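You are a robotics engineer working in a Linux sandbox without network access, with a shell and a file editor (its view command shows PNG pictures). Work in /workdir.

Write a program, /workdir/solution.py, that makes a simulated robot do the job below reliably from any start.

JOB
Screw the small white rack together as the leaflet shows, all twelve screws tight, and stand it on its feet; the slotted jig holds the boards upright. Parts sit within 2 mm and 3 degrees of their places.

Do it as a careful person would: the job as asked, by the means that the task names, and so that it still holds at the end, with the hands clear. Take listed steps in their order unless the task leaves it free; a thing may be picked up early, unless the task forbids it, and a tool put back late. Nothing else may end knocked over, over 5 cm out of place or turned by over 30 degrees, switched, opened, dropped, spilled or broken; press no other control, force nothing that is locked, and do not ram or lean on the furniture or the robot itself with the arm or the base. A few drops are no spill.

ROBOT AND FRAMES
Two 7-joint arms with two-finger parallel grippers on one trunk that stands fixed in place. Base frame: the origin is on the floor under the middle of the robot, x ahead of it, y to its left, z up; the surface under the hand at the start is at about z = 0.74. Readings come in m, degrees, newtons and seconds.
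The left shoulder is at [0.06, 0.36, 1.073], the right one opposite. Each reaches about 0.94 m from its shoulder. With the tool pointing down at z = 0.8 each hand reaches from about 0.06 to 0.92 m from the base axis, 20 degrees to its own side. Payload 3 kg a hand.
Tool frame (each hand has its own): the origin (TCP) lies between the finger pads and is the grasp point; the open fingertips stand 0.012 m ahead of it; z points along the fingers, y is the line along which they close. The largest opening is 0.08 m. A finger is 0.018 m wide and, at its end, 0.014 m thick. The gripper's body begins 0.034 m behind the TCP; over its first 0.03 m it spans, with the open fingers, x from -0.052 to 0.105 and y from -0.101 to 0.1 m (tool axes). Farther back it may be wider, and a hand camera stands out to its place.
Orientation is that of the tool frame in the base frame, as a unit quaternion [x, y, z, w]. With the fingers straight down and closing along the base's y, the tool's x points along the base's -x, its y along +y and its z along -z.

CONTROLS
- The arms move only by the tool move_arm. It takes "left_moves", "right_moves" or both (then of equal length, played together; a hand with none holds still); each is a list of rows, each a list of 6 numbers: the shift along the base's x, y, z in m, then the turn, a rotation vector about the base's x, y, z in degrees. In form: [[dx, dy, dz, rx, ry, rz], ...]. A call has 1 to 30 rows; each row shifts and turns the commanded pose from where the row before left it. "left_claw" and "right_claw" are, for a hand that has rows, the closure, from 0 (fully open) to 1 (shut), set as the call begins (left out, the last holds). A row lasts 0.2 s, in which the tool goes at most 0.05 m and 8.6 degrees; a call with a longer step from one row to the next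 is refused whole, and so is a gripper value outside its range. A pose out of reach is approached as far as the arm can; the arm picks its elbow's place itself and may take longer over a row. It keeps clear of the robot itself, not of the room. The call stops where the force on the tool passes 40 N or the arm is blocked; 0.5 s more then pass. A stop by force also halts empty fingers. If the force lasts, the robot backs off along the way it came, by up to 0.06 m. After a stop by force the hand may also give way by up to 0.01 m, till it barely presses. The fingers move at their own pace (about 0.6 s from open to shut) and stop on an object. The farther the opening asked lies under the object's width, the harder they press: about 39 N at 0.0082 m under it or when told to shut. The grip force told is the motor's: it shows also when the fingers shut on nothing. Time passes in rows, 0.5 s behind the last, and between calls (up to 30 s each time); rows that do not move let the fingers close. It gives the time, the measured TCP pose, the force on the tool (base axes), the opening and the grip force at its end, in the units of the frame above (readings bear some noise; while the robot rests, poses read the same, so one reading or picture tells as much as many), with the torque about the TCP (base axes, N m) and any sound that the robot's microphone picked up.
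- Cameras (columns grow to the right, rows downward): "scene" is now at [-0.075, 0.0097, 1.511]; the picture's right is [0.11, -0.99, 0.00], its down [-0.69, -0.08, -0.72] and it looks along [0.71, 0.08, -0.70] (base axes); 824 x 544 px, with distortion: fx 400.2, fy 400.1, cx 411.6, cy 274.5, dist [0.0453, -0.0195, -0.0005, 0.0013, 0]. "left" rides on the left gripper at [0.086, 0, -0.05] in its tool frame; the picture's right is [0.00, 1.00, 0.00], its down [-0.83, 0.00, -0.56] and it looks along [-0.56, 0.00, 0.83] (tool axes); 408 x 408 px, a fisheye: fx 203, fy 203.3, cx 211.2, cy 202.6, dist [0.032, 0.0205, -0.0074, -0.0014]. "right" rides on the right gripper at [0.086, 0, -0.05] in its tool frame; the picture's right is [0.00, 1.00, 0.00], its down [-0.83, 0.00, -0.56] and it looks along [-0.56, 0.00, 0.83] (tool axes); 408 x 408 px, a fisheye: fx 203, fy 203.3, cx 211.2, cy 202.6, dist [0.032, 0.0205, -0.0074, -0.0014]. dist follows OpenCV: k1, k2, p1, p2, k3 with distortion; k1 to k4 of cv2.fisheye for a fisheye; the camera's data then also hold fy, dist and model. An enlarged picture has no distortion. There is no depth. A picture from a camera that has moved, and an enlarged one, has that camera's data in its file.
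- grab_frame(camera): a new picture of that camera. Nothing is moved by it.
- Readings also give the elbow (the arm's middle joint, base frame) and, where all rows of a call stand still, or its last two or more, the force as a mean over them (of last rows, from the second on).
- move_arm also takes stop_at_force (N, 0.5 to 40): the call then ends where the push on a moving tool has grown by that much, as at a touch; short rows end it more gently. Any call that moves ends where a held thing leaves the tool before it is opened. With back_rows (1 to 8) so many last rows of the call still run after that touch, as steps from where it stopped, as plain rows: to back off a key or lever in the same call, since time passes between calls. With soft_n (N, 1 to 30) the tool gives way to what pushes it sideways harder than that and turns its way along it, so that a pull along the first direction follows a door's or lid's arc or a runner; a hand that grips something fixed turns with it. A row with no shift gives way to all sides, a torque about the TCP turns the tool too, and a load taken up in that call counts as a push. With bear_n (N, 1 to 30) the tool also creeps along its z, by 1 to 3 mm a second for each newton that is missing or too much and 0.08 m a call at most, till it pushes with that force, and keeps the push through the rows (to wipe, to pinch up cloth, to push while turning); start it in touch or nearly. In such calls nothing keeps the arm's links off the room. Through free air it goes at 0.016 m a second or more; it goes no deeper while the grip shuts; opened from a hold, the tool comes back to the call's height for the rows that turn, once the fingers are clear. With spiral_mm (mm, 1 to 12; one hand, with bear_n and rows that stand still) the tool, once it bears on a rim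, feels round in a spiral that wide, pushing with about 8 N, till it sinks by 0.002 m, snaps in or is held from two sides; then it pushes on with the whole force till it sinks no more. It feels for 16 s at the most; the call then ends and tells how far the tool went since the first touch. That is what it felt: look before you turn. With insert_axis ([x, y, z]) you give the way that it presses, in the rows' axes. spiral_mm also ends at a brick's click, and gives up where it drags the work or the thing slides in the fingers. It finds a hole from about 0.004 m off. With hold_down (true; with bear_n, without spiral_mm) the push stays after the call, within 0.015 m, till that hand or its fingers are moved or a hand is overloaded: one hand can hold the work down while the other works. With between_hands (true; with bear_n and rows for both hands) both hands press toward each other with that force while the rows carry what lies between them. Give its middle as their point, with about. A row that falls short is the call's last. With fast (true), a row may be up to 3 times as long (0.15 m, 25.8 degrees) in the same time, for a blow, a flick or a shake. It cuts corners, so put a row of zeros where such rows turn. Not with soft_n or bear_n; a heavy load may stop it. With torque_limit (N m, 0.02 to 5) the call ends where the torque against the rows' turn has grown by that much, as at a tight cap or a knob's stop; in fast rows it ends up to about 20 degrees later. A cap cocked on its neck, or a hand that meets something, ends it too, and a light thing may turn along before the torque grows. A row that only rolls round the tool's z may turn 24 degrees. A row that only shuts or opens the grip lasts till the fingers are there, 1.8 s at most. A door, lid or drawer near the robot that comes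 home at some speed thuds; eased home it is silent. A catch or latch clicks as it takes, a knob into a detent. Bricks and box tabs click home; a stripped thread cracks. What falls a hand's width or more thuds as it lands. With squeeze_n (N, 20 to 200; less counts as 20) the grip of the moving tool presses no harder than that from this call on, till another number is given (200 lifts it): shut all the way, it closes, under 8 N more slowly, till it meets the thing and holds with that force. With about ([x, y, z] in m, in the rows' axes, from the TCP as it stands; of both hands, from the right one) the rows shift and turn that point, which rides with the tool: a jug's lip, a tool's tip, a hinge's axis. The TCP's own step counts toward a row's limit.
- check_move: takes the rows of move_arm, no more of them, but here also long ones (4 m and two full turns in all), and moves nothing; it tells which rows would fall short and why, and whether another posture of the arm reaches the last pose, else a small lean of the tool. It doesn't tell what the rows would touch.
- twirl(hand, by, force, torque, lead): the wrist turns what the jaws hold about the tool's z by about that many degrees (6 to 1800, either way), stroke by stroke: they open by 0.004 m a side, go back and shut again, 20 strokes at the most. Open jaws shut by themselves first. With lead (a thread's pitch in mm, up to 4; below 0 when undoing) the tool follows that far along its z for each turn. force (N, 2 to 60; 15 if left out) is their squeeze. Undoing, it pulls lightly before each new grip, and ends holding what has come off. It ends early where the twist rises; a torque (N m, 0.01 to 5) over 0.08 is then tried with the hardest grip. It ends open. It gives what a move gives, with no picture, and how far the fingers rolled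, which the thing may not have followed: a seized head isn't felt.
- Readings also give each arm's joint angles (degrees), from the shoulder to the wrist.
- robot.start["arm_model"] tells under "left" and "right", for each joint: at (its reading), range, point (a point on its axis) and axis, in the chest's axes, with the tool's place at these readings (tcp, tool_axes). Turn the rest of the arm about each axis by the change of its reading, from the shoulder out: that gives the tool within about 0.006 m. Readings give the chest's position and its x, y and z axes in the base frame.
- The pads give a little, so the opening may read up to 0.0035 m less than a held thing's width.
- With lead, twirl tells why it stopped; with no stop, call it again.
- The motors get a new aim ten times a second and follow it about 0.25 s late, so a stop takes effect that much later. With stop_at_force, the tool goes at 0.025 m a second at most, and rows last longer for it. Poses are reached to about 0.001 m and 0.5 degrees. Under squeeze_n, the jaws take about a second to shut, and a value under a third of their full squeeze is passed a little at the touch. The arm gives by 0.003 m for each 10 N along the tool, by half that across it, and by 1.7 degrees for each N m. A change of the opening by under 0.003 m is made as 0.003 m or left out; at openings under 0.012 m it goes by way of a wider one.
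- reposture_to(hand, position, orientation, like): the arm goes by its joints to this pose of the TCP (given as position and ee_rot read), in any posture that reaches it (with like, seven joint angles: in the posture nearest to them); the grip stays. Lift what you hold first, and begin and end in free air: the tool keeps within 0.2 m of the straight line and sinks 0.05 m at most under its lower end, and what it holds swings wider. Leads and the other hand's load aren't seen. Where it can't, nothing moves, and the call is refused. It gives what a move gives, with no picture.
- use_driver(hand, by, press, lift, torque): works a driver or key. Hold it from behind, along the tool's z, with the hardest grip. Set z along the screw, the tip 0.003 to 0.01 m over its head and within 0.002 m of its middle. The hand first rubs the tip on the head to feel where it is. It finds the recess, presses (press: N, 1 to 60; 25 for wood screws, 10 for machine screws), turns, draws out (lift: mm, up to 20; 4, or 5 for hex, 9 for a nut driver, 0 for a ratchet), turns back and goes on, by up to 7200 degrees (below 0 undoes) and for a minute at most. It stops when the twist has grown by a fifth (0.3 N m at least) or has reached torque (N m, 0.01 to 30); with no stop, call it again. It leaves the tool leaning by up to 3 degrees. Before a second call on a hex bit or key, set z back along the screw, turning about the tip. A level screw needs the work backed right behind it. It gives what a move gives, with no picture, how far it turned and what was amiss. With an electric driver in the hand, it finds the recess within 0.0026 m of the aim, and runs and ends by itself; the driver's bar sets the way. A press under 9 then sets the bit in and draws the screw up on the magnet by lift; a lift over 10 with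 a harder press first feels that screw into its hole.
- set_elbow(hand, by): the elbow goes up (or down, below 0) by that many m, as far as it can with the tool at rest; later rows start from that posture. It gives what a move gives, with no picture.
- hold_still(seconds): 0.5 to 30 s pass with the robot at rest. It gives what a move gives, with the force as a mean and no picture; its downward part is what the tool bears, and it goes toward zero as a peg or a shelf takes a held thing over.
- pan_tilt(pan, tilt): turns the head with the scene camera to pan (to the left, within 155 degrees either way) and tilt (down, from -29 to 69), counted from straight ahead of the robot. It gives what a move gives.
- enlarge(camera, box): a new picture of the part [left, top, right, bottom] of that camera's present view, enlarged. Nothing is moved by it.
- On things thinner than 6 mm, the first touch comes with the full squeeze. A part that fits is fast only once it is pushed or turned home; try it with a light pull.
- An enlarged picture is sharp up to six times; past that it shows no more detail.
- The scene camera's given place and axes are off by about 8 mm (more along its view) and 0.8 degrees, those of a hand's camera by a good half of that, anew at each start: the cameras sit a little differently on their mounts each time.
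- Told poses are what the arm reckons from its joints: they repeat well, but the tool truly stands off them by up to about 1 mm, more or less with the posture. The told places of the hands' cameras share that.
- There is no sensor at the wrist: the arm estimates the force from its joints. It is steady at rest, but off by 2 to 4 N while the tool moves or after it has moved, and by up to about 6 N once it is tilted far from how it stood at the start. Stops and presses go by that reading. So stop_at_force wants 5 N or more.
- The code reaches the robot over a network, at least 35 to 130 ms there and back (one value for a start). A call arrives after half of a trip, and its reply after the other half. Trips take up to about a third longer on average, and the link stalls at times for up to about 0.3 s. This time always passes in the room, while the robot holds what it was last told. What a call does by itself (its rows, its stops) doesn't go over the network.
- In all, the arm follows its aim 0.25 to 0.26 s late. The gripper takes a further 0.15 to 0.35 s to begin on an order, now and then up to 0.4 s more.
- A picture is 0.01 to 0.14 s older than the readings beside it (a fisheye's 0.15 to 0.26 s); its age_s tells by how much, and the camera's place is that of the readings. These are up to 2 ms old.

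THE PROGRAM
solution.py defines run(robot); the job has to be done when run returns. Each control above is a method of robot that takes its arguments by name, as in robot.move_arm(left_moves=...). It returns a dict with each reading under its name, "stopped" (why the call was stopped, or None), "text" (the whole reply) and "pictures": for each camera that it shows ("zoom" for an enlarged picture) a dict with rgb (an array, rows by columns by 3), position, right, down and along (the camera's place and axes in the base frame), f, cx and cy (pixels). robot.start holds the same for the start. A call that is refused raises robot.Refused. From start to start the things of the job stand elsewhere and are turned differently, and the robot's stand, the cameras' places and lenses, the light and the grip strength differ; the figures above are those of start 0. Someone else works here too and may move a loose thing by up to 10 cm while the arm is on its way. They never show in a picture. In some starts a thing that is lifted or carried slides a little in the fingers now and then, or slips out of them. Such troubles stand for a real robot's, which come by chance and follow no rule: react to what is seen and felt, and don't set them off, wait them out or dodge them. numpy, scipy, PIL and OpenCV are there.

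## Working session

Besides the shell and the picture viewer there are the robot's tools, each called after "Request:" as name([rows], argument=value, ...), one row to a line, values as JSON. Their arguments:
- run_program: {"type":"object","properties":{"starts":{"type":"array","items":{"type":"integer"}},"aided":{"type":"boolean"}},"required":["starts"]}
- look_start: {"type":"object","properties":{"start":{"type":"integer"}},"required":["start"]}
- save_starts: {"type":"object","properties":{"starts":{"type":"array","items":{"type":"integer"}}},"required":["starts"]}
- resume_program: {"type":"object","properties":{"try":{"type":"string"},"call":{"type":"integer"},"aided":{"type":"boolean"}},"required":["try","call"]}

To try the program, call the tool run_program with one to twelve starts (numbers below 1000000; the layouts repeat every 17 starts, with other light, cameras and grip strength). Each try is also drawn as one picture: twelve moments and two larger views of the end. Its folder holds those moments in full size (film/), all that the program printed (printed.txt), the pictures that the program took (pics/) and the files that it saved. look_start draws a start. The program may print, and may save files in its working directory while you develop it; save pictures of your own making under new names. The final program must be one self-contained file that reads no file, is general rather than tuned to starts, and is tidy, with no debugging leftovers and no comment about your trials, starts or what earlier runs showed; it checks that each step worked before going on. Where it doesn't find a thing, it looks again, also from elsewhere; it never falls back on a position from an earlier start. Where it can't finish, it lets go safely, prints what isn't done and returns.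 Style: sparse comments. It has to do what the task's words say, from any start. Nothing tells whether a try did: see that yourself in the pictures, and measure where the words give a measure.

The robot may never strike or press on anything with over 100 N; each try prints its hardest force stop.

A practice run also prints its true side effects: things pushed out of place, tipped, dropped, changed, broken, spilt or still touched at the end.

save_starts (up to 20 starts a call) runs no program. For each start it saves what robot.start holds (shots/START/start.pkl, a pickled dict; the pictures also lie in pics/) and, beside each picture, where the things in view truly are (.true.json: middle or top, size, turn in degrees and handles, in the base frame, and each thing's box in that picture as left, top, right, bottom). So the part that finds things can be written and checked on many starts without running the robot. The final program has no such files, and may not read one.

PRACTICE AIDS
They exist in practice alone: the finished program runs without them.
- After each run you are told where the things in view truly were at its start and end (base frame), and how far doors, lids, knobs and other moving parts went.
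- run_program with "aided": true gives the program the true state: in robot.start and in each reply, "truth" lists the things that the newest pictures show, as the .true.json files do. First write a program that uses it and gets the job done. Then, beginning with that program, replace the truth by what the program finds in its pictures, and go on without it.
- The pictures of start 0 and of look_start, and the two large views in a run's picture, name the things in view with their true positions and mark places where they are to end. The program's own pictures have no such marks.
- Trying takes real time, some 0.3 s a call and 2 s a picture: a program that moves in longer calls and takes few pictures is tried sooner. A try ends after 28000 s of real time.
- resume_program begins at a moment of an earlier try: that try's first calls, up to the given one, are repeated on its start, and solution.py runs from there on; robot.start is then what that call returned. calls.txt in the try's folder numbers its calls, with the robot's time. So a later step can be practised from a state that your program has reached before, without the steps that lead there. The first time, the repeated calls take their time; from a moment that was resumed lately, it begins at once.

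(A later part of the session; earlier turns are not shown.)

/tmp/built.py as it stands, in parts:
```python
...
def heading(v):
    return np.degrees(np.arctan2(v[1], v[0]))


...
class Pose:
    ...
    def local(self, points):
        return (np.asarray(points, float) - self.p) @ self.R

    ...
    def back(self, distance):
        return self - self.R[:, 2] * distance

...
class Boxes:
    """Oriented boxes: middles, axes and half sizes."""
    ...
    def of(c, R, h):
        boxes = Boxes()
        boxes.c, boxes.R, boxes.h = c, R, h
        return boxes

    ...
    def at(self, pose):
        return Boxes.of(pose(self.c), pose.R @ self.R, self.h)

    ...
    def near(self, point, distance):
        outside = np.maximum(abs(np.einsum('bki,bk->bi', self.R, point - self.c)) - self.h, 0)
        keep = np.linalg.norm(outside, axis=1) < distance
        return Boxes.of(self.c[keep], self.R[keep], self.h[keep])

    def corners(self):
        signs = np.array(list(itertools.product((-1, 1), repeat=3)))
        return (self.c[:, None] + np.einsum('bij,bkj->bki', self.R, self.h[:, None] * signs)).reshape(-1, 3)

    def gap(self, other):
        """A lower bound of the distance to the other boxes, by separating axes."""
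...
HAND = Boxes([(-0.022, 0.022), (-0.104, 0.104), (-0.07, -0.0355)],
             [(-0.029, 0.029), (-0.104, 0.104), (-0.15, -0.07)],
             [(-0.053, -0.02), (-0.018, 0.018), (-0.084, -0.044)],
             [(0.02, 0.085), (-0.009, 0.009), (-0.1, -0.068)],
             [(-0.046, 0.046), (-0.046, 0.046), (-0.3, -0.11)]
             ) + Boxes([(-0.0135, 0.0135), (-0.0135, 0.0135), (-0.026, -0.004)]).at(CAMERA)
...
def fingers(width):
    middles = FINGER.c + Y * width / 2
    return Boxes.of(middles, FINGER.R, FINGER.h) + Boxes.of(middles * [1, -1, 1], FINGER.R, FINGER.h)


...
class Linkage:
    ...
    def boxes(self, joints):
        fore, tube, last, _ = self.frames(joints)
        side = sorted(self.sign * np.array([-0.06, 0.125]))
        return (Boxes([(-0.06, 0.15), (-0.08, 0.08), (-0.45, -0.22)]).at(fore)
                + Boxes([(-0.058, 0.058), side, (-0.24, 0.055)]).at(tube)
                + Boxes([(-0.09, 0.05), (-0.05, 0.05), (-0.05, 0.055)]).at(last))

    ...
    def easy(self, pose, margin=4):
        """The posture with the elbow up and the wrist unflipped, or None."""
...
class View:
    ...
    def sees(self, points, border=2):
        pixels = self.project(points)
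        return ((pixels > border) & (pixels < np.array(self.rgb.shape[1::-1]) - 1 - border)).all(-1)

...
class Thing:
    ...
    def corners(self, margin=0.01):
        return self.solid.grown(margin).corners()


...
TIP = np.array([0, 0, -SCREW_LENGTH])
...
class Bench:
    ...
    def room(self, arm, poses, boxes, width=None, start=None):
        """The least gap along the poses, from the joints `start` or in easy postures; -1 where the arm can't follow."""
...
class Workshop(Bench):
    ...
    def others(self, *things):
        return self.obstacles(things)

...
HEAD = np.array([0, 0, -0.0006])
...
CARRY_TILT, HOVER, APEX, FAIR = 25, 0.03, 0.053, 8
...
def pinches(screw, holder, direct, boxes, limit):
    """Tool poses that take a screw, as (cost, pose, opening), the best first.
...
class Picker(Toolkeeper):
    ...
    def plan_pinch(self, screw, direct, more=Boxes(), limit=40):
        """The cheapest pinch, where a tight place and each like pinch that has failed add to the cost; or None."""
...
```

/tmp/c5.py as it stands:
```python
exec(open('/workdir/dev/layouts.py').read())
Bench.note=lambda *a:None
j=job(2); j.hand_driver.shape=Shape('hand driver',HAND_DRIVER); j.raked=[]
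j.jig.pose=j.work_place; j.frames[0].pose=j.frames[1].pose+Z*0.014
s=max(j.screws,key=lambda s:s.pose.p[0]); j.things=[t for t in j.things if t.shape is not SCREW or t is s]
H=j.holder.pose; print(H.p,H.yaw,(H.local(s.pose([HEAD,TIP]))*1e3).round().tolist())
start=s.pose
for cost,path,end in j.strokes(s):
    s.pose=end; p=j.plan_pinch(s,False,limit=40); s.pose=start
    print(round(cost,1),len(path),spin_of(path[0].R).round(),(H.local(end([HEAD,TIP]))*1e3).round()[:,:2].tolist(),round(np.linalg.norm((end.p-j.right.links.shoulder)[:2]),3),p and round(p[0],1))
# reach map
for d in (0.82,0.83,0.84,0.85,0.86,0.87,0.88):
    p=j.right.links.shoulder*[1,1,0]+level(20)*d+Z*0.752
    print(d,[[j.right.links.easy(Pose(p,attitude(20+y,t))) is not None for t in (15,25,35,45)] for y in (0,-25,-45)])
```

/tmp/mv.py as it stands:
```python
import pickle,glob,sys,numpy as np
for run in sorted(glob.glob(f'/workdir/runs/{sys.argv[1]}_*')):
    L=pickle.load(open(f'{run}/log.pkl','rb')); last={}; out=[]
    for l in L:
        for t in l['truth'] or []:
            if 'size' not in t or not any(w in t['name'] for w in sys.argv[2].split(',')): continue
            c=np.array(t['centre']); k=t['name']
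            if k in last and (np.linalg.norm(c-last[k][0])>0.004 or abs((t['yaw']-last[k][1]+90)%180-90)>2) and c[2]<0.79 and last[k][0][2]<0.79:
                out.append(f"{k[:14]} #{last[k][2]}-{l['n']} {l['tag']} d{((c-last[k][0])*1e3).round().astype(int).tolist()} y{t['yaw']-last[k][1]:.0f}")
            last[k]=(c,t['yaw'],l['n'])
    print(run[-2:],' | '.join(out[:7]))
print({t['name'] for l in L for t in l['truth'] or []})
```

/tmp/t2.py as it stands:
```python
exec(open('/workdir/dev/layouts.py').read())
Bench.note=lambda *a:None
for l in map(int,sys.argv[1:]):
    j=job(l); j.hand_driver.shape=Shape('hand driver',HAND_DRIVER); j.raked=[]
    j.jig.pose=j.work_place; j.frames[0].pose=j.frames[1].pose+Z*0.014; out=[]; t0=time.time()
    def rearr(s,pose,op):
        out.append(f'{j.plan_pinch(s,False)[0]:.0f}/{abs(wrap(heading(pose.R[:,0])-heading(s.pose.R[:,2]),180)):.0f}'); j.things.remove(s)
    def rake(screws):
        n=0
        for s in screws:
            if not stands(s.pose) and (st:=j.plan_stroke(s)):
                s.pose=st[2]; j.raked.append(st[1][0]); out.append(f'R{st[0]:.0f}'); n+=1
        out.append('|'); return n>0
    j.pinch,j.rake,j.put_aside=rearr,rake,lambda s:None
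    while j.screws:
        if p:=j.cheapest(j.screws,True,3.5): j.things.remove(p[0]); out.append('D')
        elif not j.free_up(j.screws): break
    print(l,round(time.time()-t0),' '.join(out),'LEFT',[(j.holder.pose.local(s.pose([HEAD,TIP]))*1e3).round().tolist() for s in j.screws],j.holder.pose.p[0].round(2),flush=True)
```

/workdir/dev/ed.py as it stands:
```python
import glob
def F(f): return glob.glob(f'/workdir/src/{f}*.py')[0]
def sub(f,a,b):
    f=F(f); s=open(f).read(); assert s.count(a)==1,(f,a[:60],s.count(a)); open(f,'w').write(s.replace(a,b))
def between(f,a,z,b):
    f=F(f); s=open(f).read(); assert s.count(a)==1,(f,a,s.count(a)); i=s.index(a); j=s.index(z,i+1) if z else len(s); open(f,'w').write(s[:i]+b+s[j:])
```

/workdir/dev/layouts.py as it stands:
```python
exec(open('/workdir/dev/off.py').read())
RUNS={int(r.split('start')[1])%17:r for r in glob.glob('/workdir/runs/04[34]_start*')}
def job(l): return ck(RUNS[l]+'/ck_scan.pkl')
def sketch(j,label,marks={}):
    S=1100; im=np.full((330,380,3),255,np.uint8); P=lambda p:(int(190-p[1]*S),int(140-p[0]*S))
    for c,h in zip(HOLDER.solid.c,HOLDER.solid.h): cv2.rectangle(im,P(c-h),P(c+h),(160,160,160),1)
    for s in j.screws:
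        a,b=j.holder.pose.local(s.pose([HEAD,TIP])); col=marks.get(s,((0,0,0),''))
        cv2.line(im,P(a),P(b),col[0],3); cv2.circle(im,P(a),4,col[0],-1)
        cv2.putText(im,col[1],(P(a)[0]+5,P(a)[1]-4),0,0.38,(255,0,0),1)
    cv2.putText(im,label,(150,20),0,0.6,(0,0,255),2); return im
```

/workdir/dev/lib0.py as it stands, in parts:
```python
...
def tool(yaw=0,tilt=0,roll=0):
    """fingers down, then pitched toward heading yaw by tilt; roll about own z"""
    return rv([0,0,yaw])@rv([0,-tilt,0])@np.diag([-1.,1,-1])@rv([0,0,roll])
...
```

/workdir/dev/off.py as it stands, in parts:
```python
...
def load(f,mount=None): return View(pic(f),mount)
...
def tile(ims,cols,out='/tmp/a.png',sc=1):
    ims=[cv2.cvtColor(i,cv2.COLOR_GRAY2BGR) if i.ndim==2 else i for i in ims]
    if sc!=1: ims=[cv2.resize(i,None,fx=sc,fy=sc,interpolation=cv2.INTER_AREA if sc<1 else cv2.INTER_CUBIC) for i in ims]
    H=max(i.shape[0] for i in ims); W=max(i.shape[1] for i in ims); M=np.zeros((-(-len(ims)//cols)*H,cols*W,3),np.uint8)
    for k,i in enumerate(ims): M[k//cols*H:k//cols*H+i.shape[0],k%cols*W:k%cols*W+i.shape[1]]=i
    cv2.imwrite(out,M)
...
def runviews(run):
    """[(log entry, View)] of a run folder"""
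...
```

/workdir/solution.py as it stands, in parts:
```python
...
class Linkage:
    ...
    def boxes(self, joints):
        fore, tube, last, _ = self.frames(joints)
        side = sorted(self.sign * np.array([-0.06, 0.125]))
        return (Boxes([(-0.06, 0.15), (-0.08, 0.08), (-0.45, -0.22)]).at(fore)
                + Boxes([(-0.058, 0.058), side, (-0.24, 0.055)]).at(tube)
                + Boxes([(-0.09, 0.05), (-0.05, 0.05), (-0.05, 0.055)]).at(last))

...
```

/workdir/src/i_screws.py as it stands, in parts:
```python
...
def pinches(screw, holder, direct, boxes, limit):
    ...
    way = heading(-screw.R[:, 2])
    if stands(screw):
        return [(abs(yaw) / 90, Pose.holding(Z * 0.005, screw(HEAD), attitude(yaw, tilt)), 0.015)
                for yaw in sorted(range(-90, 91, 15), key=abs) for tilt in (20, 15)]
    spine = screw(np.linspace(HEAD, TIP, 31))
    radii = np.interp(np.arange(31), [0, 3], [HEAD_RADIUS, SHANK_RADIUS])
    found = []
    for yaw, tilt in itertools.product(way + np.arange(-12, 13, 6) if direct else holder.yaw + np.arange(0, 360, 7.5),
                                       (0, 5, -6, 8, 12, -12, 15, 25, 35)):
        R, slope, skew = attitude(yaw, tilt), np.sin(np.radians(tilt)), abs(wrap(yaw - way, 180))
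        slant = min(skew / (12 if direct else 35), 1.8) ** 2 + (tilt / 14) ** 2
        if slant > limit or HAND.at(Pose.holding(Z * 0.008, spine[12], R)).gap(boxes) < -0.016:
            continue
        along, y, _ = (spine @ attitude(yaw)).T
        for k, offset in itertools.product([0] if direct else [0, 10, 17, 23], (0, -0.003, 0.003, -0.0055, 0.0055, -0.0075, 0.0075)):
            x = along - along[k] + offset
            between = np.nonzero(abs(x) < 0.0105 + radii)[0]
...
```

```bash
cd /workdir && python - <<'EOF'
exec(open('/workdir/dev/ed.py').read())
sub('i_s',"15, 25, 35)):","15, 25, 35, 45)):")
EOF
cat > /tmp/c6.py <<'EOF'
exec(open('/tmp/c5.py').read().split("start=s.pose")[0])
t0=time.time(); p=j.plan_pinch(s,False,limit=60); print(time.time()-t0)
if p: print(p[0],p[2],heading(-p[1].R[:,0]),np.degrees(np.arccos(-p[1].R[2,2])),(p[1].local(s.pose([HEAD,TIP]))*1e3).round(1))
walls=j.others(*j.screws); close=walls.near(s.pose.p,0.2); n=0
for cost,pose,op in pinches(s.pose,H,False,close,60):
    g1=fingers(op).at(pose+Z*0.003).gap(close); g2=HAND.at(pose).gap(close); e=j.right.links.easy(pose+Z*0.003) is not None
    if g1>0 and g2>0.001 and e:
        column = [pose.back(HOVER) + Z * z for z in np.arange(0, 0.2, 0.015)]
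        print(round(cost,1),round(heading(-pose.R[:,0])),round(np.degrees(np.arccos(-pose.R[2,2]))),round(g2*1e3,1),[j.right.links.easy(c) is not None for c in column[::5]],j.room(j.right,[pose+Z*0.003],walls,op)); n+=1
        if n>15: break
EOF
python /tmp/c6.py
```

```text
[ 0.7791 -0.2002  0.7392] -0.04548695276500802 [[87.0, 120.0, 4.0], [112.0, 105.0, 2.0]]
1.3485658168792725
```

```bash
cd /workdir && cat > /tmp/c7.py <<'EOF'
exec(open('/tmp/c5.py').read().split("start=s.pose")[0])
walls=j.others(*j.screws); close=walls.near(s.pose.p,0.2); n=0
P=pinches(s.pose,H,False,close,60)
seen=set()
for cost,pose,op in P:
    key=(round(heading(-pose.R[:,0])),round(np.degrees(np.arccos(-pose.R[2,2]))))
    if key in seen or key[1]<20 or abs(key[0])>100: continue
    seen.add(key)
    g1=fingers(op).at(pose+Z*0.003).gap(close); g2=[round(Boxes.of(HAND.c[k:k+1],HAND.R[k:k+1],HAND.h[k:k+1]).at(pose).gap(close)*1e3) for k in range(6)]; e=j.right.links.easy(pose+Z*0.003) is not None
    print(round(cost,1),key,round(g1*1e3,1),g2,e)
EOF
python /tmp/c7.py | sort -t'(' -k2 | head -70
```

```text
[ 0.7791 -0.2002  0.7392] -0.04548695276500802 [[87.0, 120.0, 4.0], [112.0, 105.0, 2.0]]
8.7 (-23, 35) 3.1 [-5, 21, 20, 19, 32, -4] True
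4.2 (-30, 25) 2.8 [-6, 19, 12, 30, 21, 14] False
8.2 (-30, 35) 3.1 [1, 25, 20, 22, 36, -4] False
4.7 (-38, 25) 2.8 [1, 22, 11, 38, 28, 14] False
8.7 (-38, 35) 3.1 [4, 28, 19, 22, 33, -4] False
5.3 (-45, 25) 2.8 [7, 25, 10, 40, 30, 14] False
9.3 (-45, 35) 3.1 [4, 28, 19, 22, 41, -4] False
6.0 (-53, 25) 2.8 [10, 27, 10, 40, 32, 14] False
10.0 (-53, 35) 3.1 [4, 34, 20, 22, 39, -4] False
6.9 (-60, 25) 2.8 [14, 30, 10, 40, 38, 14] False
10.8 (-60, 35) 3.1 [12, 38, 20, 22, 39, -4] False
7.8 (-68, 25) 2.8 [12, 27, 10, 40, 44, 14] False
11.7 (-68, 35) 3.1 [14, 30, 21, 22, 39, -4] False
8.8 (-75, 25) 2.8 [6, 20, 11, 40, 50, 14] False
12.7 (-75, 35) 3.1 [7, 22, 22, 22, 48, -4] False
9.9 (-83, 25) 2.8 [0, 13, 11, 40, 55, 14] False
13.8 (-83, 35) 3.1 [-3, 9, 22, 22, 75, -4] False
13.7 (-90, 25) 2.9 [-14, -5, 5, 40, 45, 14] False
18.0 (-90, 35) 3.1 [-10, -1, 23, 22, 61, -4] False
13.5 (-98, 25) 2.2 [-16, -9, 4, 40, 39, 14] False
18.1 (-98, 35) 3.0 [-19, -14, 14, 22, 44, -4] False
```

```bash
cd /workdir && python - <<'EOF'
exec(open('/workdir/dev/ed.py').read())
sub('i_s',"15, 25, 35, 45)):","15, 25, -35, -45)):")
EOF
python /tmp/c6.py; sed -i 's/abs(key\[0\])>100/abs(key[0])<120/' /tmp/c7.py; python /tmp/c7.py | sort -t'(' -k2 | head -70
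```

```text
[ 0.7791 -0.2002  0.7392] -0.04548695276500802 [[87.0, 120.0, 4.0], [112.0, 105.0, 2.0]]
1.5805702209472656
13.2 157 45 4.1 [True, True, True] -0.002504353216374422
14.4 157 45 2.1 [True, True, True] -0.0016632509171407588
[ 0.7791 -0.2002  0.7392] -0.04548695276500802 [[87.0, 120.0, 4.0], [112.0, 105.0, 2.0]]
12.0 (-120, 25) -0.7 [-11, -11, 5, 34, 31, 14] False
10.4 (-128, 25) -2.1 [-8, -10, 5, 24, 25, 2] False
8.3 (-135, 25) -4.2 [-5, -3, 4, 19, 22, -5] False
10.8 (120, 35) 3.1 [12, 38, 21, 26, 39, 2] False
15.3 (120, 45) 3.2 [11, 25, 9, 44, 50, 19] False
10.0 (127, 35) 3.1 [4, 34, 21, 26, 39, 4] False
14.5 (127, 45) 3.2 [0, 31, 9, 43, 41, 20] False
9.3 (135, 35) 3.1 [4, 28, 21, 27, 41, 7] False
13.7 (135, 45) 3.2 [-3, 17, 9, 39, 34, 21] False
8.7 (142, 35) 3.1 [4, 28, 21, 29, 33, 12] False
13.1 (142, 45) 3.2 [-3, 16, 9, 34, 30, 22] False
8.2 (150, 35) 3.1 [1, 25, 21, 31, 36, 19] False
12.6 (150, 45) 3.2 [-3, 16, 9, 30, 33, 25] True
8.7 (157, 35) 3.1 [-5, 21, 21, 34, 32, 25] True
13.2 (157, 45) 3.2 [4, 16, 9, 42, 33, 28] True
13.8 (165, 45) 3.2 [-1, 16, 9, 40, 30, 30] True
14.5 (172, 45) 3.2 [-7, 16, 9, 34, 31, 34] True
```

```bash
cd /workdir && cat > /tmp/c8.py <<'EOF'
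exec(open('/tmp/c5.py').read().split("start=s.pose")[0])
walls=j.others(*j.screws); close=walls.near(s.pose.p,0.2); n=0
for cost,pose,op in pinches(s.pose,H,False,close,60):
    g1=fingers(op).at(pose+Z*0.003).gap(close); g2=HAND.at(pose).gap(close); e=j.right.links.easy(pose+Z*0.003)
    if g1>0 and g2>0.001 and e is not None:
        B=j.right.links.boxes(e); print(e.round())
        for k in range(3):
            b=Boxes.of(B.c[k:k+1],B.R[k:k+1],B.h[k:k+1])
            print(k,b.corners()[b.corners()[:,2].argmin()],{t.shape.name:round(b.gap(t.solid)*1e3) for t in j.things if b.gap(t.solid)<0.02})
EOF
python /tmp/c8.py
```

```text
[ 0.7791 -0.2002  0.7392] -0.04548695276500802 [[87.0, 120.0, 4.0], [112.0, 105.0, 2.0]]
[ 25.  76.  -6.  51. -55.  32. -90.]
0 [ 0.4174 -0.1359  0.9085] {}
1 [ 0.6549 -0.11    0.7608] {'jig': 9, 'holder': -3}
2 [ 0.7314 -0.0229  0.8297] {}
[ 25.  77.  -7.  50. -53.  32. -91.]
0 [ 0.4186 -0.1375  0.905 ] {}
1 [ 0.6566 -0.1088  0.7599] {'jig': 8, 'holder': -2}
2 [ 0.6787 -0.1517  0.8284] {}
```

```bash
cd /workdir && python - <<'EOF'
exec(open('/workdir/dev/ed.py').read())
sub('b_',"Boxes([(-0.058, 0.058), side, (-0.24, 0.055)]).at(tube)","Boxes([(-0.058, 0.058), side, (-0.24, 0.04)], [(-0.04, 0.04), side, (0.04, 0.055)]).at(tube)")
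EOF
python /tmp/c6.py; python /tmp/c8.py
```

```text
[ 0.7791 -0.2002  0.7392] -0.04548695276500802 [[87.0, 120.0, 4.0], [112.0, 105.0, 2.0]]
1.2303283214569092
13.158911038226657 0.013007437535790364 157.454513047235 45.00000000000003 [[-5.5 -0.2 10.4]
 [13.6  3.9 32.4]]
13.2 157 45 4.1 [True, True, True] 0.0025391813527722573
14.4 157 45 2.1 [True, True, True] 0.0016048683031625877
[ 0.7791 -0.2002  0.7392] -0.04548695276500802 [[87.0, 120.0, 4.0], [112.0, 105.0, 2.0]]
[ 25.  76.  -6.  51. -55.  32. -90.]
0 [ 0.4174 -0.1359  0.9085] {}
1 [ 0.6436 -0.114   0.7698] {'jig': 19, 'holder': 3}
2 [ 0.6545 -0.0934  0.7676] {'jig': 9, 'holder': 15}
[ 25.  77.  -7.  50. -53.  32. -91.]
0 [ 0.4186 -0.1375  0.905 ] {}
1 [ 0.6451 -0.1126  0.7688] {'jig': 18, 'holder': 2}
2 [ 0.6564 -0.0922  0.7669] {'jig': 8, 'holder': 16}
```

```bash
cd /workdir && (python /tmp/t2.py 0 1 2 3 4 5 6 7 > /tmp/o1.txt 2>&1 &) ; python /tmp/t2.py 8 9 10 11 12 13 14 15 16 > /tmp/o2.txt 2>&1; sleep 20; cat /tmp/o1.txt /tmp/o2.txt
```

```text
0 27 D D D D 2/43 2/35 2/53 3/6 5/68 5/68 8/58 R3 | 3/39 LEFT [] 0.73
1 30 D D D D D 3/16 3/10 2/43 6/32 R2 R3 R1 | 1/25 1/13 2/29 LEFT [] 0.73
2 100 D D D D D 2/41 3/56 5/63 7/83 8/85 R2 | 2/25 | 13/8 LEFT [] 0.78
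3 18 D D D D D D 1/21 3/39 4/9 8/74 7/13 7/74 LEFT [] 0.73
4 28 D D 1/24 2/43 D 3/33 3/64 4/38 4/52 5/16 6/88 7/85 LEFT [] 0.78
5 37 D D D D D 1/38 2/40 3/2 6/76 7/71 R1 R5 | D 5/65 LEFT [] 0.78
8 25 D D D D D 2/13 3/56 4/14 6/30 2/44 7/86 R1 | D LEFT [] 0.73
9 23 D D D D D D 1/29 2/22 3/9 3/44 7/89 R3 | 3/54 LEFT [] 0.78
10 29 D D D 2/3 2/27 3/3 3/50 6/82 7/59 8/40 5/69 R4 | 4/54 LEFT [] 0.73
11 37 D D D 2/37 2/49 4/22 5/70 5/39 5/66 5/73 7/52 R0 | D LEFT [] 0.78
12 25 D D D D 1/29 1/37 2/46 2/30 4/35 4/0 5/53 7/1 LEFT [] 0.73
13 19 D D D D D 2/22 2/38 4/52 5/47 7/52 4/34 8/82 LEFT [] 0.78
14 18 D D D D D 1/24 1/30 2/36 2/22 4/2 5/69 R1 | D LEFT [] 0.73
15 32 D 1/33 1/7 2/55 3/0 3/3 3/3 D 4/16 4/21 5/61 R4 | D LEFT [] 0.73
16 50 D D 2/44 2/32 2/49 2/28 3/56 4/66 5/43 2/2 8/80 R3 | 2/43 LEFT [] 0.73
```

```bash
cd /workdir && tail -12 runs/049_start67/notes.txt | cut -c1-220; grep -h "slipped" runs/0*/notes.txt runs/0*/printed.txt 2>/dev/null | cut -c1-120 | sort | uniq | head -30; grep -l "slipped" runs/0*/notes.txt runs/0*/printed.txt; cat /tmp/o1.txt | tail -2
```

```text
1487.9 #815 stroke 12.5 13 [0.053 0.032 0.012]
1514.0 #817 edges holder 213 0.86 [ 0.7292 -0.3497  0.7393] [ 0.    0.   -0.16]
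1514.0 #817 holes holder 8 1.0 [ 0.7296 -0.3497  0.7393] [ 0.    0.   -0.16]
1524.7 #821 the fingers missed the driver (opening 5.9 mm); trying again
1526.9 #823 edges holder 214 0.86 [ 0.7293 -0.3493  0.7393] [ 0.    0.   -0.19]
1526.9 #823 holes holder 8 1.0 [ 0.7298 -0.3492  0.7393] [ 0.    0.   -0.15]
1537.6 #827 the fingers missed the driver (opening 5.9 mm); trying again
1539.8 #829 edges holder 205 0.82 [ 0.7293 -0.3494  0.7393] [ 0.    0.   -0.16]
1539.8 #829 holes holder 8 1.0 [ 0.7298 -0.3494  0.7393] [ 0.    0.   -0.14]
1551.1 #834 the fingers missed the driver (opening 5.9 mm); trying again
1553.4 #836 edges holder 199 0.8 [ 0.7294 -0.3493  0.7393] [ 0.    0.   -0.21]
1553.4 #836 holes holder 8 1.0 [ 0.7299 -0.3492  0.7393] [ 0.    0.   -0.18]
 385.4 #278 the board slipped from the left hand; trying again
 456.3 #339 the screw slipped from the right hand; trying again
 915.1 #622 the screw slipped from the right hand; trying again
1253.3 #929 the screw slipped from the right hand; trying again
runs/037_start18/notes.txt
runs/042_start27/notes.txt
runs/047_start20/notes.txt
runs/049_start64/notes.txt
5 37 D D D D D 1/38 2/40 3/2 6/76 7/71 R1 R5 | D 5/65 LEFT [] 0.78
6 48 D D D D 1/23 4/53 4/12 4/24 6/31 5/49 | 14/88 LEFT [] 0.78
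```

```bash
cd /workdir && grep -n "stroke\|driver\|down s\|down N\|spiral\|raked\|STEP" runs/049_start67/notes.txt | cut -c1-250 | tail -42; cat /tmp/o1.txt | tail -1
```

```text
146: 680.0 #392 the fingers missed the driver (opening 5.9 mm); trying again
150: 694.6 #400 the fingers missed the driver (opening 5.9 mm); trying again
154: 709.6 #408 the fingers missed the driver (opening 5.9 mm); trying again
162: 727.0 #431 stroke 7.0 9 [0.053 0.032 0.012]
165: 771.0 #438 the fingers missed the driver (opening 5.9 mm); trying again
168: 786.0 #445 the fingers missed the driver (opening 5.9 mm); trying again
171: 801.2 #453 the fingers missed the driver (opening 5.9 mm); trying again
174: 816.3 #460 the fingers missed the driver (opening 5.9 mm); trying again
180: 854.2 #501 stroke 7.5 13 [0.053 0.032 0.012]
184: 899.6 #509 the fingers missed the driver (opening 5.9 mm); trying again
187: 913.3 #516 the fingers missed the driver (opening 5.9 mm); trying again
190: 927.3 #523 the fingers missed the driver (opening 5.9 mm); trying again
193: 942.6 #530 the fingers missed the driver (opening 5.9 mm); trying again
197: 956.5 #549 stroke 8.0 9 [0.054 0.032 0.012]
200:1000.2 #556 the fingers missed the driver (opening 5.9 mm); trying again
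203:1014.3 #562 the fingers missed the driver (opening 5.9 mm); trying again
206:1028.3 #569 the fingers missed the driver (opening 5.9 mm); trying again
209:1041.8 #576 the fingers missed the driver (opening 5.9 mm); trying again
217:1083.2 #620 stroke 8.5 13 [0.053 0.032 0.012]
221:1127.5 #627 the fingers missed the driver (opening 5.9 mm); trying again
224:1141.6 #634 the fingers missed the driver (opening 5.9 mm); trying again
227:1155.7 #641 the fingers missed the driver (opening 5.9 mm); trying again
230:1169.7 #648 the fingers missed the driver (opening 5.9 mm); trying again
237:1187.0 #670 stroke 10.6 7 [0.053 0.032 0.012]
240:1231.9 #677 the fingers missed the driver (opening 5.9 mm); trying again
244:1246.2 #685 the fingers missed the driver (opening 5.9 mm); trying again
248:1260.8 #693 the fingers missed the driver (opening 5.9 mm); trying again
252:1275.7 #701 the fingers missed the driver (opening 5.9 mm); trying again
258:1291.8 #722 stroke 11.5 13 [0.053 0.032 0.012]
261:1335.2 #729 the fingers missed the driver (opening 5.9 mm); trying again
264:1349.0 #736 the fingers missed the driver (opening 5.9 mm); trying again
267:1361.4 #742 the fingers missed the driver (opening 5.9 mm); trying again
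270:1374.3 #748 the fingers missed the driver (opening 5.9 mm); trying again
276:1390.0 #769 stroke 11.7 7 [0.053 0.032 0.012]
279:1432.5 #775 the fingers missed the driver (opening 5.9 mm); trying again
282:1446.0 #782 the fingers missed the driver (opening 5.9 mm); trying again
285:1460.1 #789 the fingers missed the driver (opening 5.9 mm); trying again
288:1474.1 #796 the fingers missed the driver (opening 5.9 mm); trying again
292:1487.9 #815 stroke 12.5 13 [0.053 0.032 0.012]
295:1524.7 #821 the fingers missed the driver (opening 5.9 mm); trying again
298:1537.6 #827 the fingers missed the driver (opening 5.9 mm); trying again
301:1551.1 #834 the fingers missed the driver (opening 5.9 mm); trying again
6 48 D D D D 1/23 4/53 4/12 4/24 6/31 5/49 | 14/88 LEFT [] 0.78
```

View /workdir/runs/049_start67/film.png

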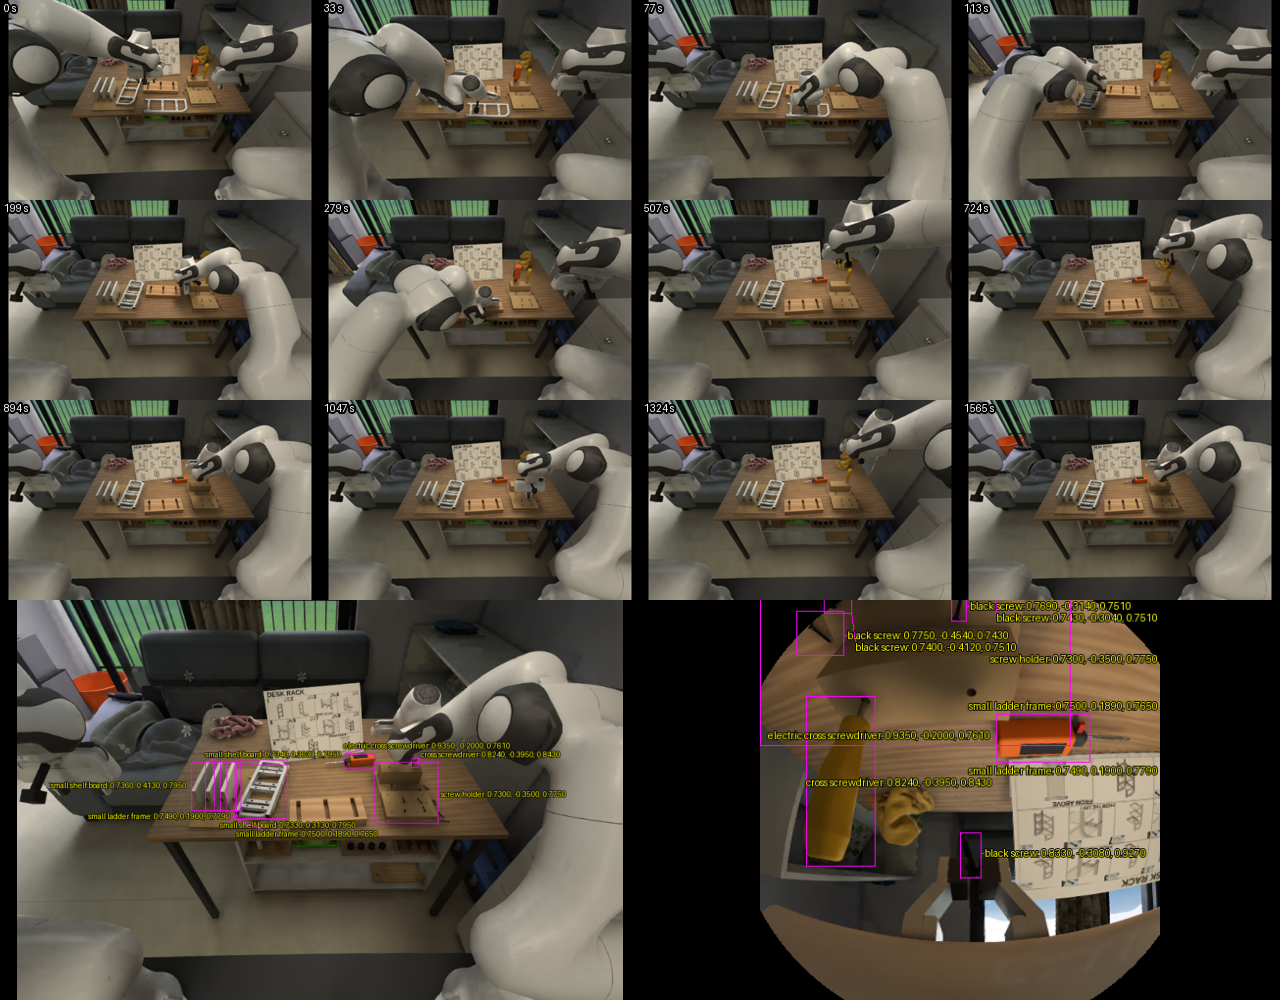

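```bash
cd /workdir && sed -n 95,146p runs/049_start67/notes.txt | sed 's/np.float64//g' | cut -c1-200; python /tmp/mv.py 049_start67 electric 2>&1 | head -20
```

```text
 388.4 #254 edges holder 1879 0.74 [ 0.7292 -0.3496  0.7394] [ 0.    0.   -0.16]
 388.4 #254 holes holder 134 1.0 [ 0.7297 -0.3496  0.7395] [ 0.    0.   -0.18]
 388.4 #254 screws 12 [((-0.115), (0.022), (0.038), -180), ((-0.097), (-0.111), (0.005), -154), ((0.02), (-0.073), (0.012), 133), ((0.053), (0.032), (0.012), 165), ((0.009), (0.061), (0.012), -80), ((
 388.4 #254 stroke 3.5 13 [0.053 0.032 0.012]
 420.6 #256 edges holder 188 0.76 [ 0.7288 -0.3494  0.7395] [ 0.   0.  -0.2]
 420.6 #256 holes holder 8 1.0 [ 0.7294 -0.3491  0.7395] [ 0.    0.   -0.21]
 432.1 #261 the fingers missed the driver (opening 5.9 mm); trying again
 432.9 #262 elbow [ -4.9  35.5   8.2  99.9 -26.9  10.9  25.3] [ -4.9  35.5   8.2  99.9 -26.9  10.9  25.3] [  5.5134  35.1042  -2.1001 100.8364  -8.1332   9.2564  12.    ] [-1.0756  0.3192  0.256 ]
 435.1 #264 edges holder 216 0.86 [ 0.7294 -0.3495  0.7395] [ 0.    0.   -0.19]
 435.1 #264 holes holder 8 1.0 [ 0.7299 -0.3494  0.7395] [ 0.    0.   -0.15]
 447.1 #269 the fingers missed the driver (opening 5.9 mm); trying again
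 449.3 #271 edges holder 207 0.83 [ 0.7292 -0.3495  0.7395] [ 0.    0.   -0.15]
 449.3 #271 holes holder 8 1.0 [ 0.7296 -0.3494  0.7395] [ 0.    0.   -0.15]
 461.1 #276 the fingers missed the driver (opening 5.9 mm); trying again
 462.0 #277 elbow [ -6.   35.7   9.2  99.7 -28.3  11.1  26.2] [ -6.   35.7   9.2  99.7 -28.3  11.1  26.2] [  5.3196  35.1169  -1.919  100.8088  -8.2808   9.2664  12.    ] [-0.7854 -0.0654 -0.0919]
 464.2 #279 edges holder 208 0.83 [ 0.7294 -0.3495  0.7395] [ 0.    0.   -0.21]
 464.2 #279 holes holder 8 1.0 [ 0.7299 -0.3494  0.7395] [ 0.    0.   -0.16]
 476.1 #284 the fingers missed the driver (opening 5.9 mm); trying again
 477.0 #285 elbow [ -6.4  35.7   9.6  99.5 -30.5  11.5  28.5] [ -6.4  35.7   9.6  99.5 -30.5  11.5  28.5] [  4.993   35.0596  -1.6812 100.6586 -10.0767   9.5328  14.    ] [-0.6737 -0.1113 -0.0855]
 485.3 #290 elbow [-18.1  42.6  20.6  93.1 -13.9  72.3   7.9] [-7.4 40.8  7.8 93.3 -5.2 71.3  2.5] [-0.1749 40.375  -0.7015 93.4002  0.3578 71.0502 -1.    ] [0.1 0.2 0. ]
 492.0 #305 edges holder 1801 0.75 [ 0.7299 -0.3498  0.7386] [ 0.   0.  -0.2]
 492.0 #305 holes holder 140 0.99 [ 0.7298 -0.3498  0.739 ] [ 0.    0.   -0.16]
 513.1 #321 elbow [ -1.9  36.9  18.3  63.7 -13.9  66.2  10.7] [ -1.9  36.9  18.3  63.7 -13.9  66.2  10.7] [ 8.8206 35.7446  1.6512 63.8184 -2.5501 65.5246  6.    ] [-0.302  -0.26   -1.2121]
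 515.3 #326 screws 11 [((-0.115), (0.022), (0.038), -180), ((-0.031), (-0.112), (0.006), -174), ((0.031), (-0.11), (0.006), 24), ((0.02), (-0.074), (0.012), 132), ((0.009), (0.061), (0.012), -79), ((-
 515.3 #326 stroke 4.0 7 [0.053 0.032 0.012]
 546.5 #327 elbow [ 18.3  41.5  18.5  59.3 -21.5  60.   24. ] [ 18.3  41.5  18.5  59.3 -21.5  60.   24. ] [30.2328 39.7238 -1.3604 60.6993 -6.1678 57.5246 18.    ] [ 0.2135 -0.1761 -0.3531]
 549.3 #329 edges holder 221 0.88 [ 0.729  -0.3495  0.739 ] [ 0.    0.   -0.19]
 549.3 #329 holes holder 8 1.0 [ 0.7295 -0.3494  0.739 ] [ 0.    0.   -0.18]
 560.6 #334 the fingers missed the driver (opening 5.9 mm); trying again
 562.8 #336 edges holder 218 0.86 [ 0.7295 -0.3495  0.739 ] [ 0.    0.   -0.14]
 562.8 #336 holes holder 8 1.0 [ 0.7299 -0.3494  0.739 ] [ 0.    0.   -0.15]
 575.7 #341 the fingers missed the driver (opening 5.9 mm); trying again
 577.9 #343 edges holder 215 0.86 [ 0.7296 -0.3494  0.739 ] [ 0.    0.   -0.19]
 577.9 #343 holes holder 8 1.0 [ 0.73   -0.3493  0.739 ] [ 0.    0.   -0.18]
 590.7 #348 the fingers missed the driver (opening 5.9 mm); trying again
 592.9 #350 edges holder 213 0.85 [ 0.7295 -0.3491  0.739 ] [ 0.    0.   -0.13]
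 592.9 #350 holes holder 8 1.0 [ 0.7299 -0.3491  0.739 ] [ 0.    0.   -0.15]
 605.7 #355 the fingers missed the driver (opening 5.9 mm); trying again
 614.0 #360 elbow [-14.3  41.9  16.2  92.9 -11.1  71.9   6.2] [-14.3  42.   16.2  92.8 -11.1  71.9   6.2] [ 0.0701 40.5968 -0.9384 93.1535  0.4191 71.0758 -1.    ] [ 0.1  0.1 -0.1]
 617.3 #366 elbow [ -5.8  20.9  21.8 105.2 -14.3  41.4  16.4] [ -5.8  20.9  21.8 105.2 -14.3  41.4  16.3] [ 14.3391  19.2132  -0.1862 105.933   -2.7632  39.9973   9.    ] [ 0.4062  0.3449 -0.2272]
 620.1 #372 elbow [-13.1  29.7  19.6  91.5 -13.8  46.1   9.9] [-13.1  29.7  19.6  91.5 -13.8  46.1   9.9] [ 3.4144 27.9723 -0.1215 92.4032 -0.5338 44.632   2.    ] [0.6011 0.4867 0.1837]
 622.3 #377 edges holder 1795 0.75 [ 0.7294 -0.3494  0.7394] [ 0.    0.   -0.18]
 622.3 #377 holes holder 124 1.0 [ 0.7298 -0.3495  0.7395] [ 0.    0.   -0.18]
 622.3 #377 screws 11 [((-0.115), (0.022), (0.038), -180), ((-0.142), (-0.133), (0.005), 76), ((-0.032), (-0.112), (0.005), -175), ((-0.096), (-0.111), (0.005), -154), ((0.053), (0.032), (0.012), 166)
 622.3 #377 stroke 4.5 13 [0.053 0.032 0.012]
 653.3 #379 edges holder 215 0.86 [ 0.7292 -0.3495  0.7395] [ 0.   0.  -0.2]
 653.3 #379 holes holder 8 1.0 [ 0.7297 -0.3494  0.7395] [ 0.    0.   -0.16]
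 665.1 #384 the fingers missed the driver (opening 5.9 mm); trying again
 666.0 #385 elbow [ -5.1  35.6   8.2  99.7 -28.8  10.8  27.4] [ -5.1  35.6   8.2  99.7 -28.8  10.8  27.4] [  5.4735  34.9995  -2.1998 101.3222  -8.2343   8.3655  12.    ] [ 0.2948  0.5684 -0.0997]
 668.2 #387 edges holder 209 0.84 [ 0.7291 -0.3499  0.7395] [ 0.    0.   -0.31]
 668.2 #387 holes holder 8 1.0 [ 0.7296 -0.3498  0.7395] [ 0.   0.  -0.3]
 680.0 #392 the fingers missed the driver (opening 5.9 mm); trying again
Traceback (most recent call last):
  File "/tmp/mv.py", line 12, in <module>
    print({t['name'] for l in L for t in l['truth'] or []})
                              ^
NameError: name 'L' is not defined
```

```bash
cd /workdir && sed -n 60,95p runs/049_start67/notes.txt | sed 's/np.float64//g' | cut -c1-160; cat /tmp/mv.py; cat > /tmp/c9.py <<'EOF'
exec(open('/workdir/dev/off.py').read())
L=pickle.load(open('runs/049_start67/log.pkl','rb')); last=None
for l in L:
    for t in l['truth'] or []:
        if 'electric' in t['name'] and 'size' in t:
            if last is None or np.linalg.norm(np.array(t['centre'])-last)>0.003: print(l['n'],l['t'],t['centre'],t['tilt']); last=np.array(t['centre'])
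EOF
python /tmp/c9.py
```

```text
 229.2 #170 elbow [  -4.6   48.5   14.9   92.2  -21.5   36.1 -150.5] [  -4.6   48.5   14.9   92.2  -21.5   36.1 -150.5] [   9.4533   46.9578   -0.8433   93.0633
 234.0 #172 spot 1.0 [0.0227 1.2593 0.    ] -5
 238.2 #176 down [0.0669 0.0027 1.2148]
 244.9 #178 width 0.0101
 254.2 #185 spot 0.73 [-11.4023  -5.2261   0.    ] -160
 254.2 #185 laid
 257.8 #186 elbow [ -30.9   25.2   24.6  133.8  -35.4   13.3 -155.2] [ -19.1   23.1   14.5  135.2  -20.5   10.8 -166.1] [  -1.5966   22.0612    0.5277  135.8691
 263.2 #187 CK 4
 263.2 #187 STEP 4 fetch the jig cpu 42 wall 23:48:43
 264.2 #188 elbow [  7.1 -29.8 -29.3 146.5 -15.7  61.1 -11.2] [ -2.7 -27.7 -20.2 146.7 -10.3  60.1 -15.6] [-24.056  -26.3099   0.0886 147.1209   0.0457  59.189 
 269.1 #190 edges jig 281 0.63 [ 0.7799 -0.0537  0.7807] [ 0.    0.   -3.43]
 280.6 #196 elbow [ 62.9  41.7 -27.2 112.4 -20.7   7.7  65.5] [ 56.1  40.  -21.3 111.  -35.6   9.9  76.3] [ 41.2271  38.1292  -5.9422 108.3615 -56.588   16.2828
 282.4 #198 edges jig 237 0.53 [ 0.6209 -0.0486  0.7807] [0.   0.   4.08]
 285.9 #199 CK 5
 285.9 #199 STEP 5 lay out the screws cpu 42 wall 23:49:09
 285.9 #199 stroke 2.7 7 [0.053 0.031 0.012]
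 313.3 #201 edges holder 210 0.84 [ 0.7293 -0.3493  0.7393] [ 0.    0.   -0.11]
 313.3 #201 holes holder 8 1.0 [ 0.7297 -0.3493  0.7393] [ 0.    0.   -0.08]
 325.5 #206 the fingers missed the driver (opening 48.7 mm); trying again
 326.4 #207 elbow [ -8.3  36.   11.6  99.5 -31.5  11.3  28.4] [ -8.3  36.   11.6  99.5 -31.4  11.3  28.4] [  5.3537  34.9008  -2.0491 101.3367  -8.3523   8.4462
 329.8 #210 edges holder 204 0.81 [ 0.7293 -0.3496  0.7393] [ 0.    0.   -0.22]
 329.8 #210 holes holder 8 1.0 [ 0.7298 -0.3495  0.7393] [ 0.    0.   -0.18]
 341.2 #215 the fingers missed the driver (opening 5.9 mm); trying again
 342.1 #216 elbow [ -7.9  36.1  11.2  99.2 -32.5  11.6  29.3] [ -7.9  36.1  11.2  99.2 -32.5  11.6  29.3] [  4.9705  35.1259  -1.5548 100.9536  -9.4273   9.1299
 344.3 #218 edges holder 201 0.8 [ 0.7293 -0.3492  0.7393] [ 0.    0.   -0.15]
 344.3 #218 holes holder 8 1.0 [ 0.7298 -0.349   0.7393] [ 0.    0.   -0.15]
 356.2 #223 the fingers missed the driver (opening 5.9 mm); trying again
 357.1 #224 elbow [ -9.3  36.2  12.8  99.2 -34.4  12.   30.1] [ -9.3  36.2  12.8  99.2 -34.4  12.   30.1] [  5.51    35.1226  -2.0844 101.0071  -8.1736   9.0641
 359.3 #226 edges holder 211 0.84 [ 0.7293 -0.3495  0.7393] [ 0.    0.   -0.16]
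 359.3 #226 holes holder 8 1.0 [ 0.7298 -0.3494  0.7393] [ 0.    0.   -0.15]
 371.2 #231 the fingers missed the driver (opening 5.9 mm); trying again
 372.0 #232 elbow [-10.2  36.5  13.7  98.6 -35.3  12.6  31. ] [-10.2  36.5  13.7  98.6 -35.3  12.6  31. ] [  5.0498  35.2707  -1.7506 100.6668 -10.0519   9.3109
 380.2 #237 elbow [-20.7  43.7  24.2  92.3 -16.7  73.5   9.5] [-13.6  41.9  15.5  92.6 -10.6  72.4   5.8] [ 0.1444 40.6357 -0.9566 92.8255  0.3088 71.6117 -1.  
 383.5 #243 elbow [ -6.6  24.2  19.9  99.8 -13.4  43.2  13.8] [ -6.6  24.2  19.9  99.8 -13.4  43.2  13.8] [ 11.0477  22.9415   0.0428 100.2104  -2.1791  41.9363
 386.4 #249 elbow [-11.7  34.4  15.9  83.3 -11.6  48.9   6.5] [-11.7  34.3  15.9  83.4 -11.7  48.9   6.5] [ 1.7987 33.4647 -1.2509 83.4755  0.7736 48.0682  0.  
 388.4 #254 edges holder 1879 0.74 [ 0.7292 -0.3496  0.7394] [ 0.    0.   -0.16]
import pickle,glob,sys,numpy as np
for run in sorted(glob.glob(f'/workdir/runs/{sys.argv[1]}_*')):
    L=pickle.load(open(f'{run}/log.pkl','rb')); last={}; out=[]
    for l in L:
        for t in l['truth'] or []:
            if 'size' not in t or not any(w in t['name'] for w in sys.argv[2].split(',')): continue
            c=np.array(t['centre']); k=t['name']
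            if k in last and (np.linalg.norm(c-last[k][0])>0.004 or abs((t['yaw']-last[k][1]+90)%180-90)>2) and c[2]<0.79 and last[k][0][2]<0.79:
                out.append(f"{k[:14]} #{last[k][2]}-{l['n']} {l['tag']} d{((c-last[k][0])*1e3).round().astype(int).tolist()} y{t['yaw']-last[k][1]:.0f}")
            last[k]=(c,t['yaw'],l['n'])
    print(run[-2:],' | '.join(out[:7]))
print({t['name'] for l in L for t in l['truth'] or []})
9 12.5 [0.822, -0.306, 0.901] 1
210 329.8 [0.733, -0.354, 1.071] 0
213 334.4 [0.935, -0.2, 0.761] 90
```

```bash
cd /workdir && cat > /tmp/c9.py <<'EOF'
exec(open('/workdir/dev/off.py').read())
R=runviews('runs/049_start67'); ims=[]
for l,v in R:
    if l['cam']=='right' and (170<l['n']<215 or l['n'] in(259,260,828)):
        s=[t for t in l['truth'] or [] if 'black screw' in t['name'] and 'size' in t and np.linalg.norm(v.tool.local(t['centre']))<0.06]
        print(l['n'],round(l['width']['right']*1e3,1),[((v.tool.local(t['centre'])*1e3).round(1).tolist(),t['yaw'],t['tilt']) for t in s])
        if v.sees(v.tool(Z*0.012)): 
            im=v.rgb[:,:,::-1].copy(); cv2.putText(im,str(l['n']),(5,25),0,0.8,(0,0,255),2); ims.append(im)
tile(ims[:8],4,sc=0.8)
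EOF
python /tmp/c9.py; sed -n 55,60p runs/049_start67/notes.txt | cut -c1-200
```

```text
172 39.8 [([-1.4, -0.8, 39.7], 119.0, 86)]
174 39.8 [([-0.1, -0.8, 16.2], 119.0, 86)]
185 19.3 [([2.3, 3.5, 19.9], -106.0, 21)]
201 19.3 []
204 65.8 []
210 48.7 []
213 65.5 [([2.2, 26.7, 19.7], 65.0, 38)]
259 66.4 [([1.8, 27.0, 20.5], 65.0, 37)]
 216.4 #166 pinch [[1.0, 1.0, 9.0], [-27.0, -8.0, 15.0]] 172
 224.8 #169 spot 0.83 [-5.3068  8.9903 -7.2537] -157
 224.8 #169 the screw has rolled; trying again
 224.8 #169 cost False 7.3 [0.027 0.101 0.005]
 224.8 #169 pinch [[-0.0, 14.0, 9.0], [0.0, -16.0, 11.0]] 90
 229.2 #170 elbow [  -4.6   48.5   14.9   92.2  -21.5   36.1 -150.5] [  -4.6   48.5   14.9   92.2  -21.5   36.1 -150.5] [   9.4533   46.9578   -0.8433   93.0633   -1.9221   34.2419 -162.    ] [ 0.8624
```

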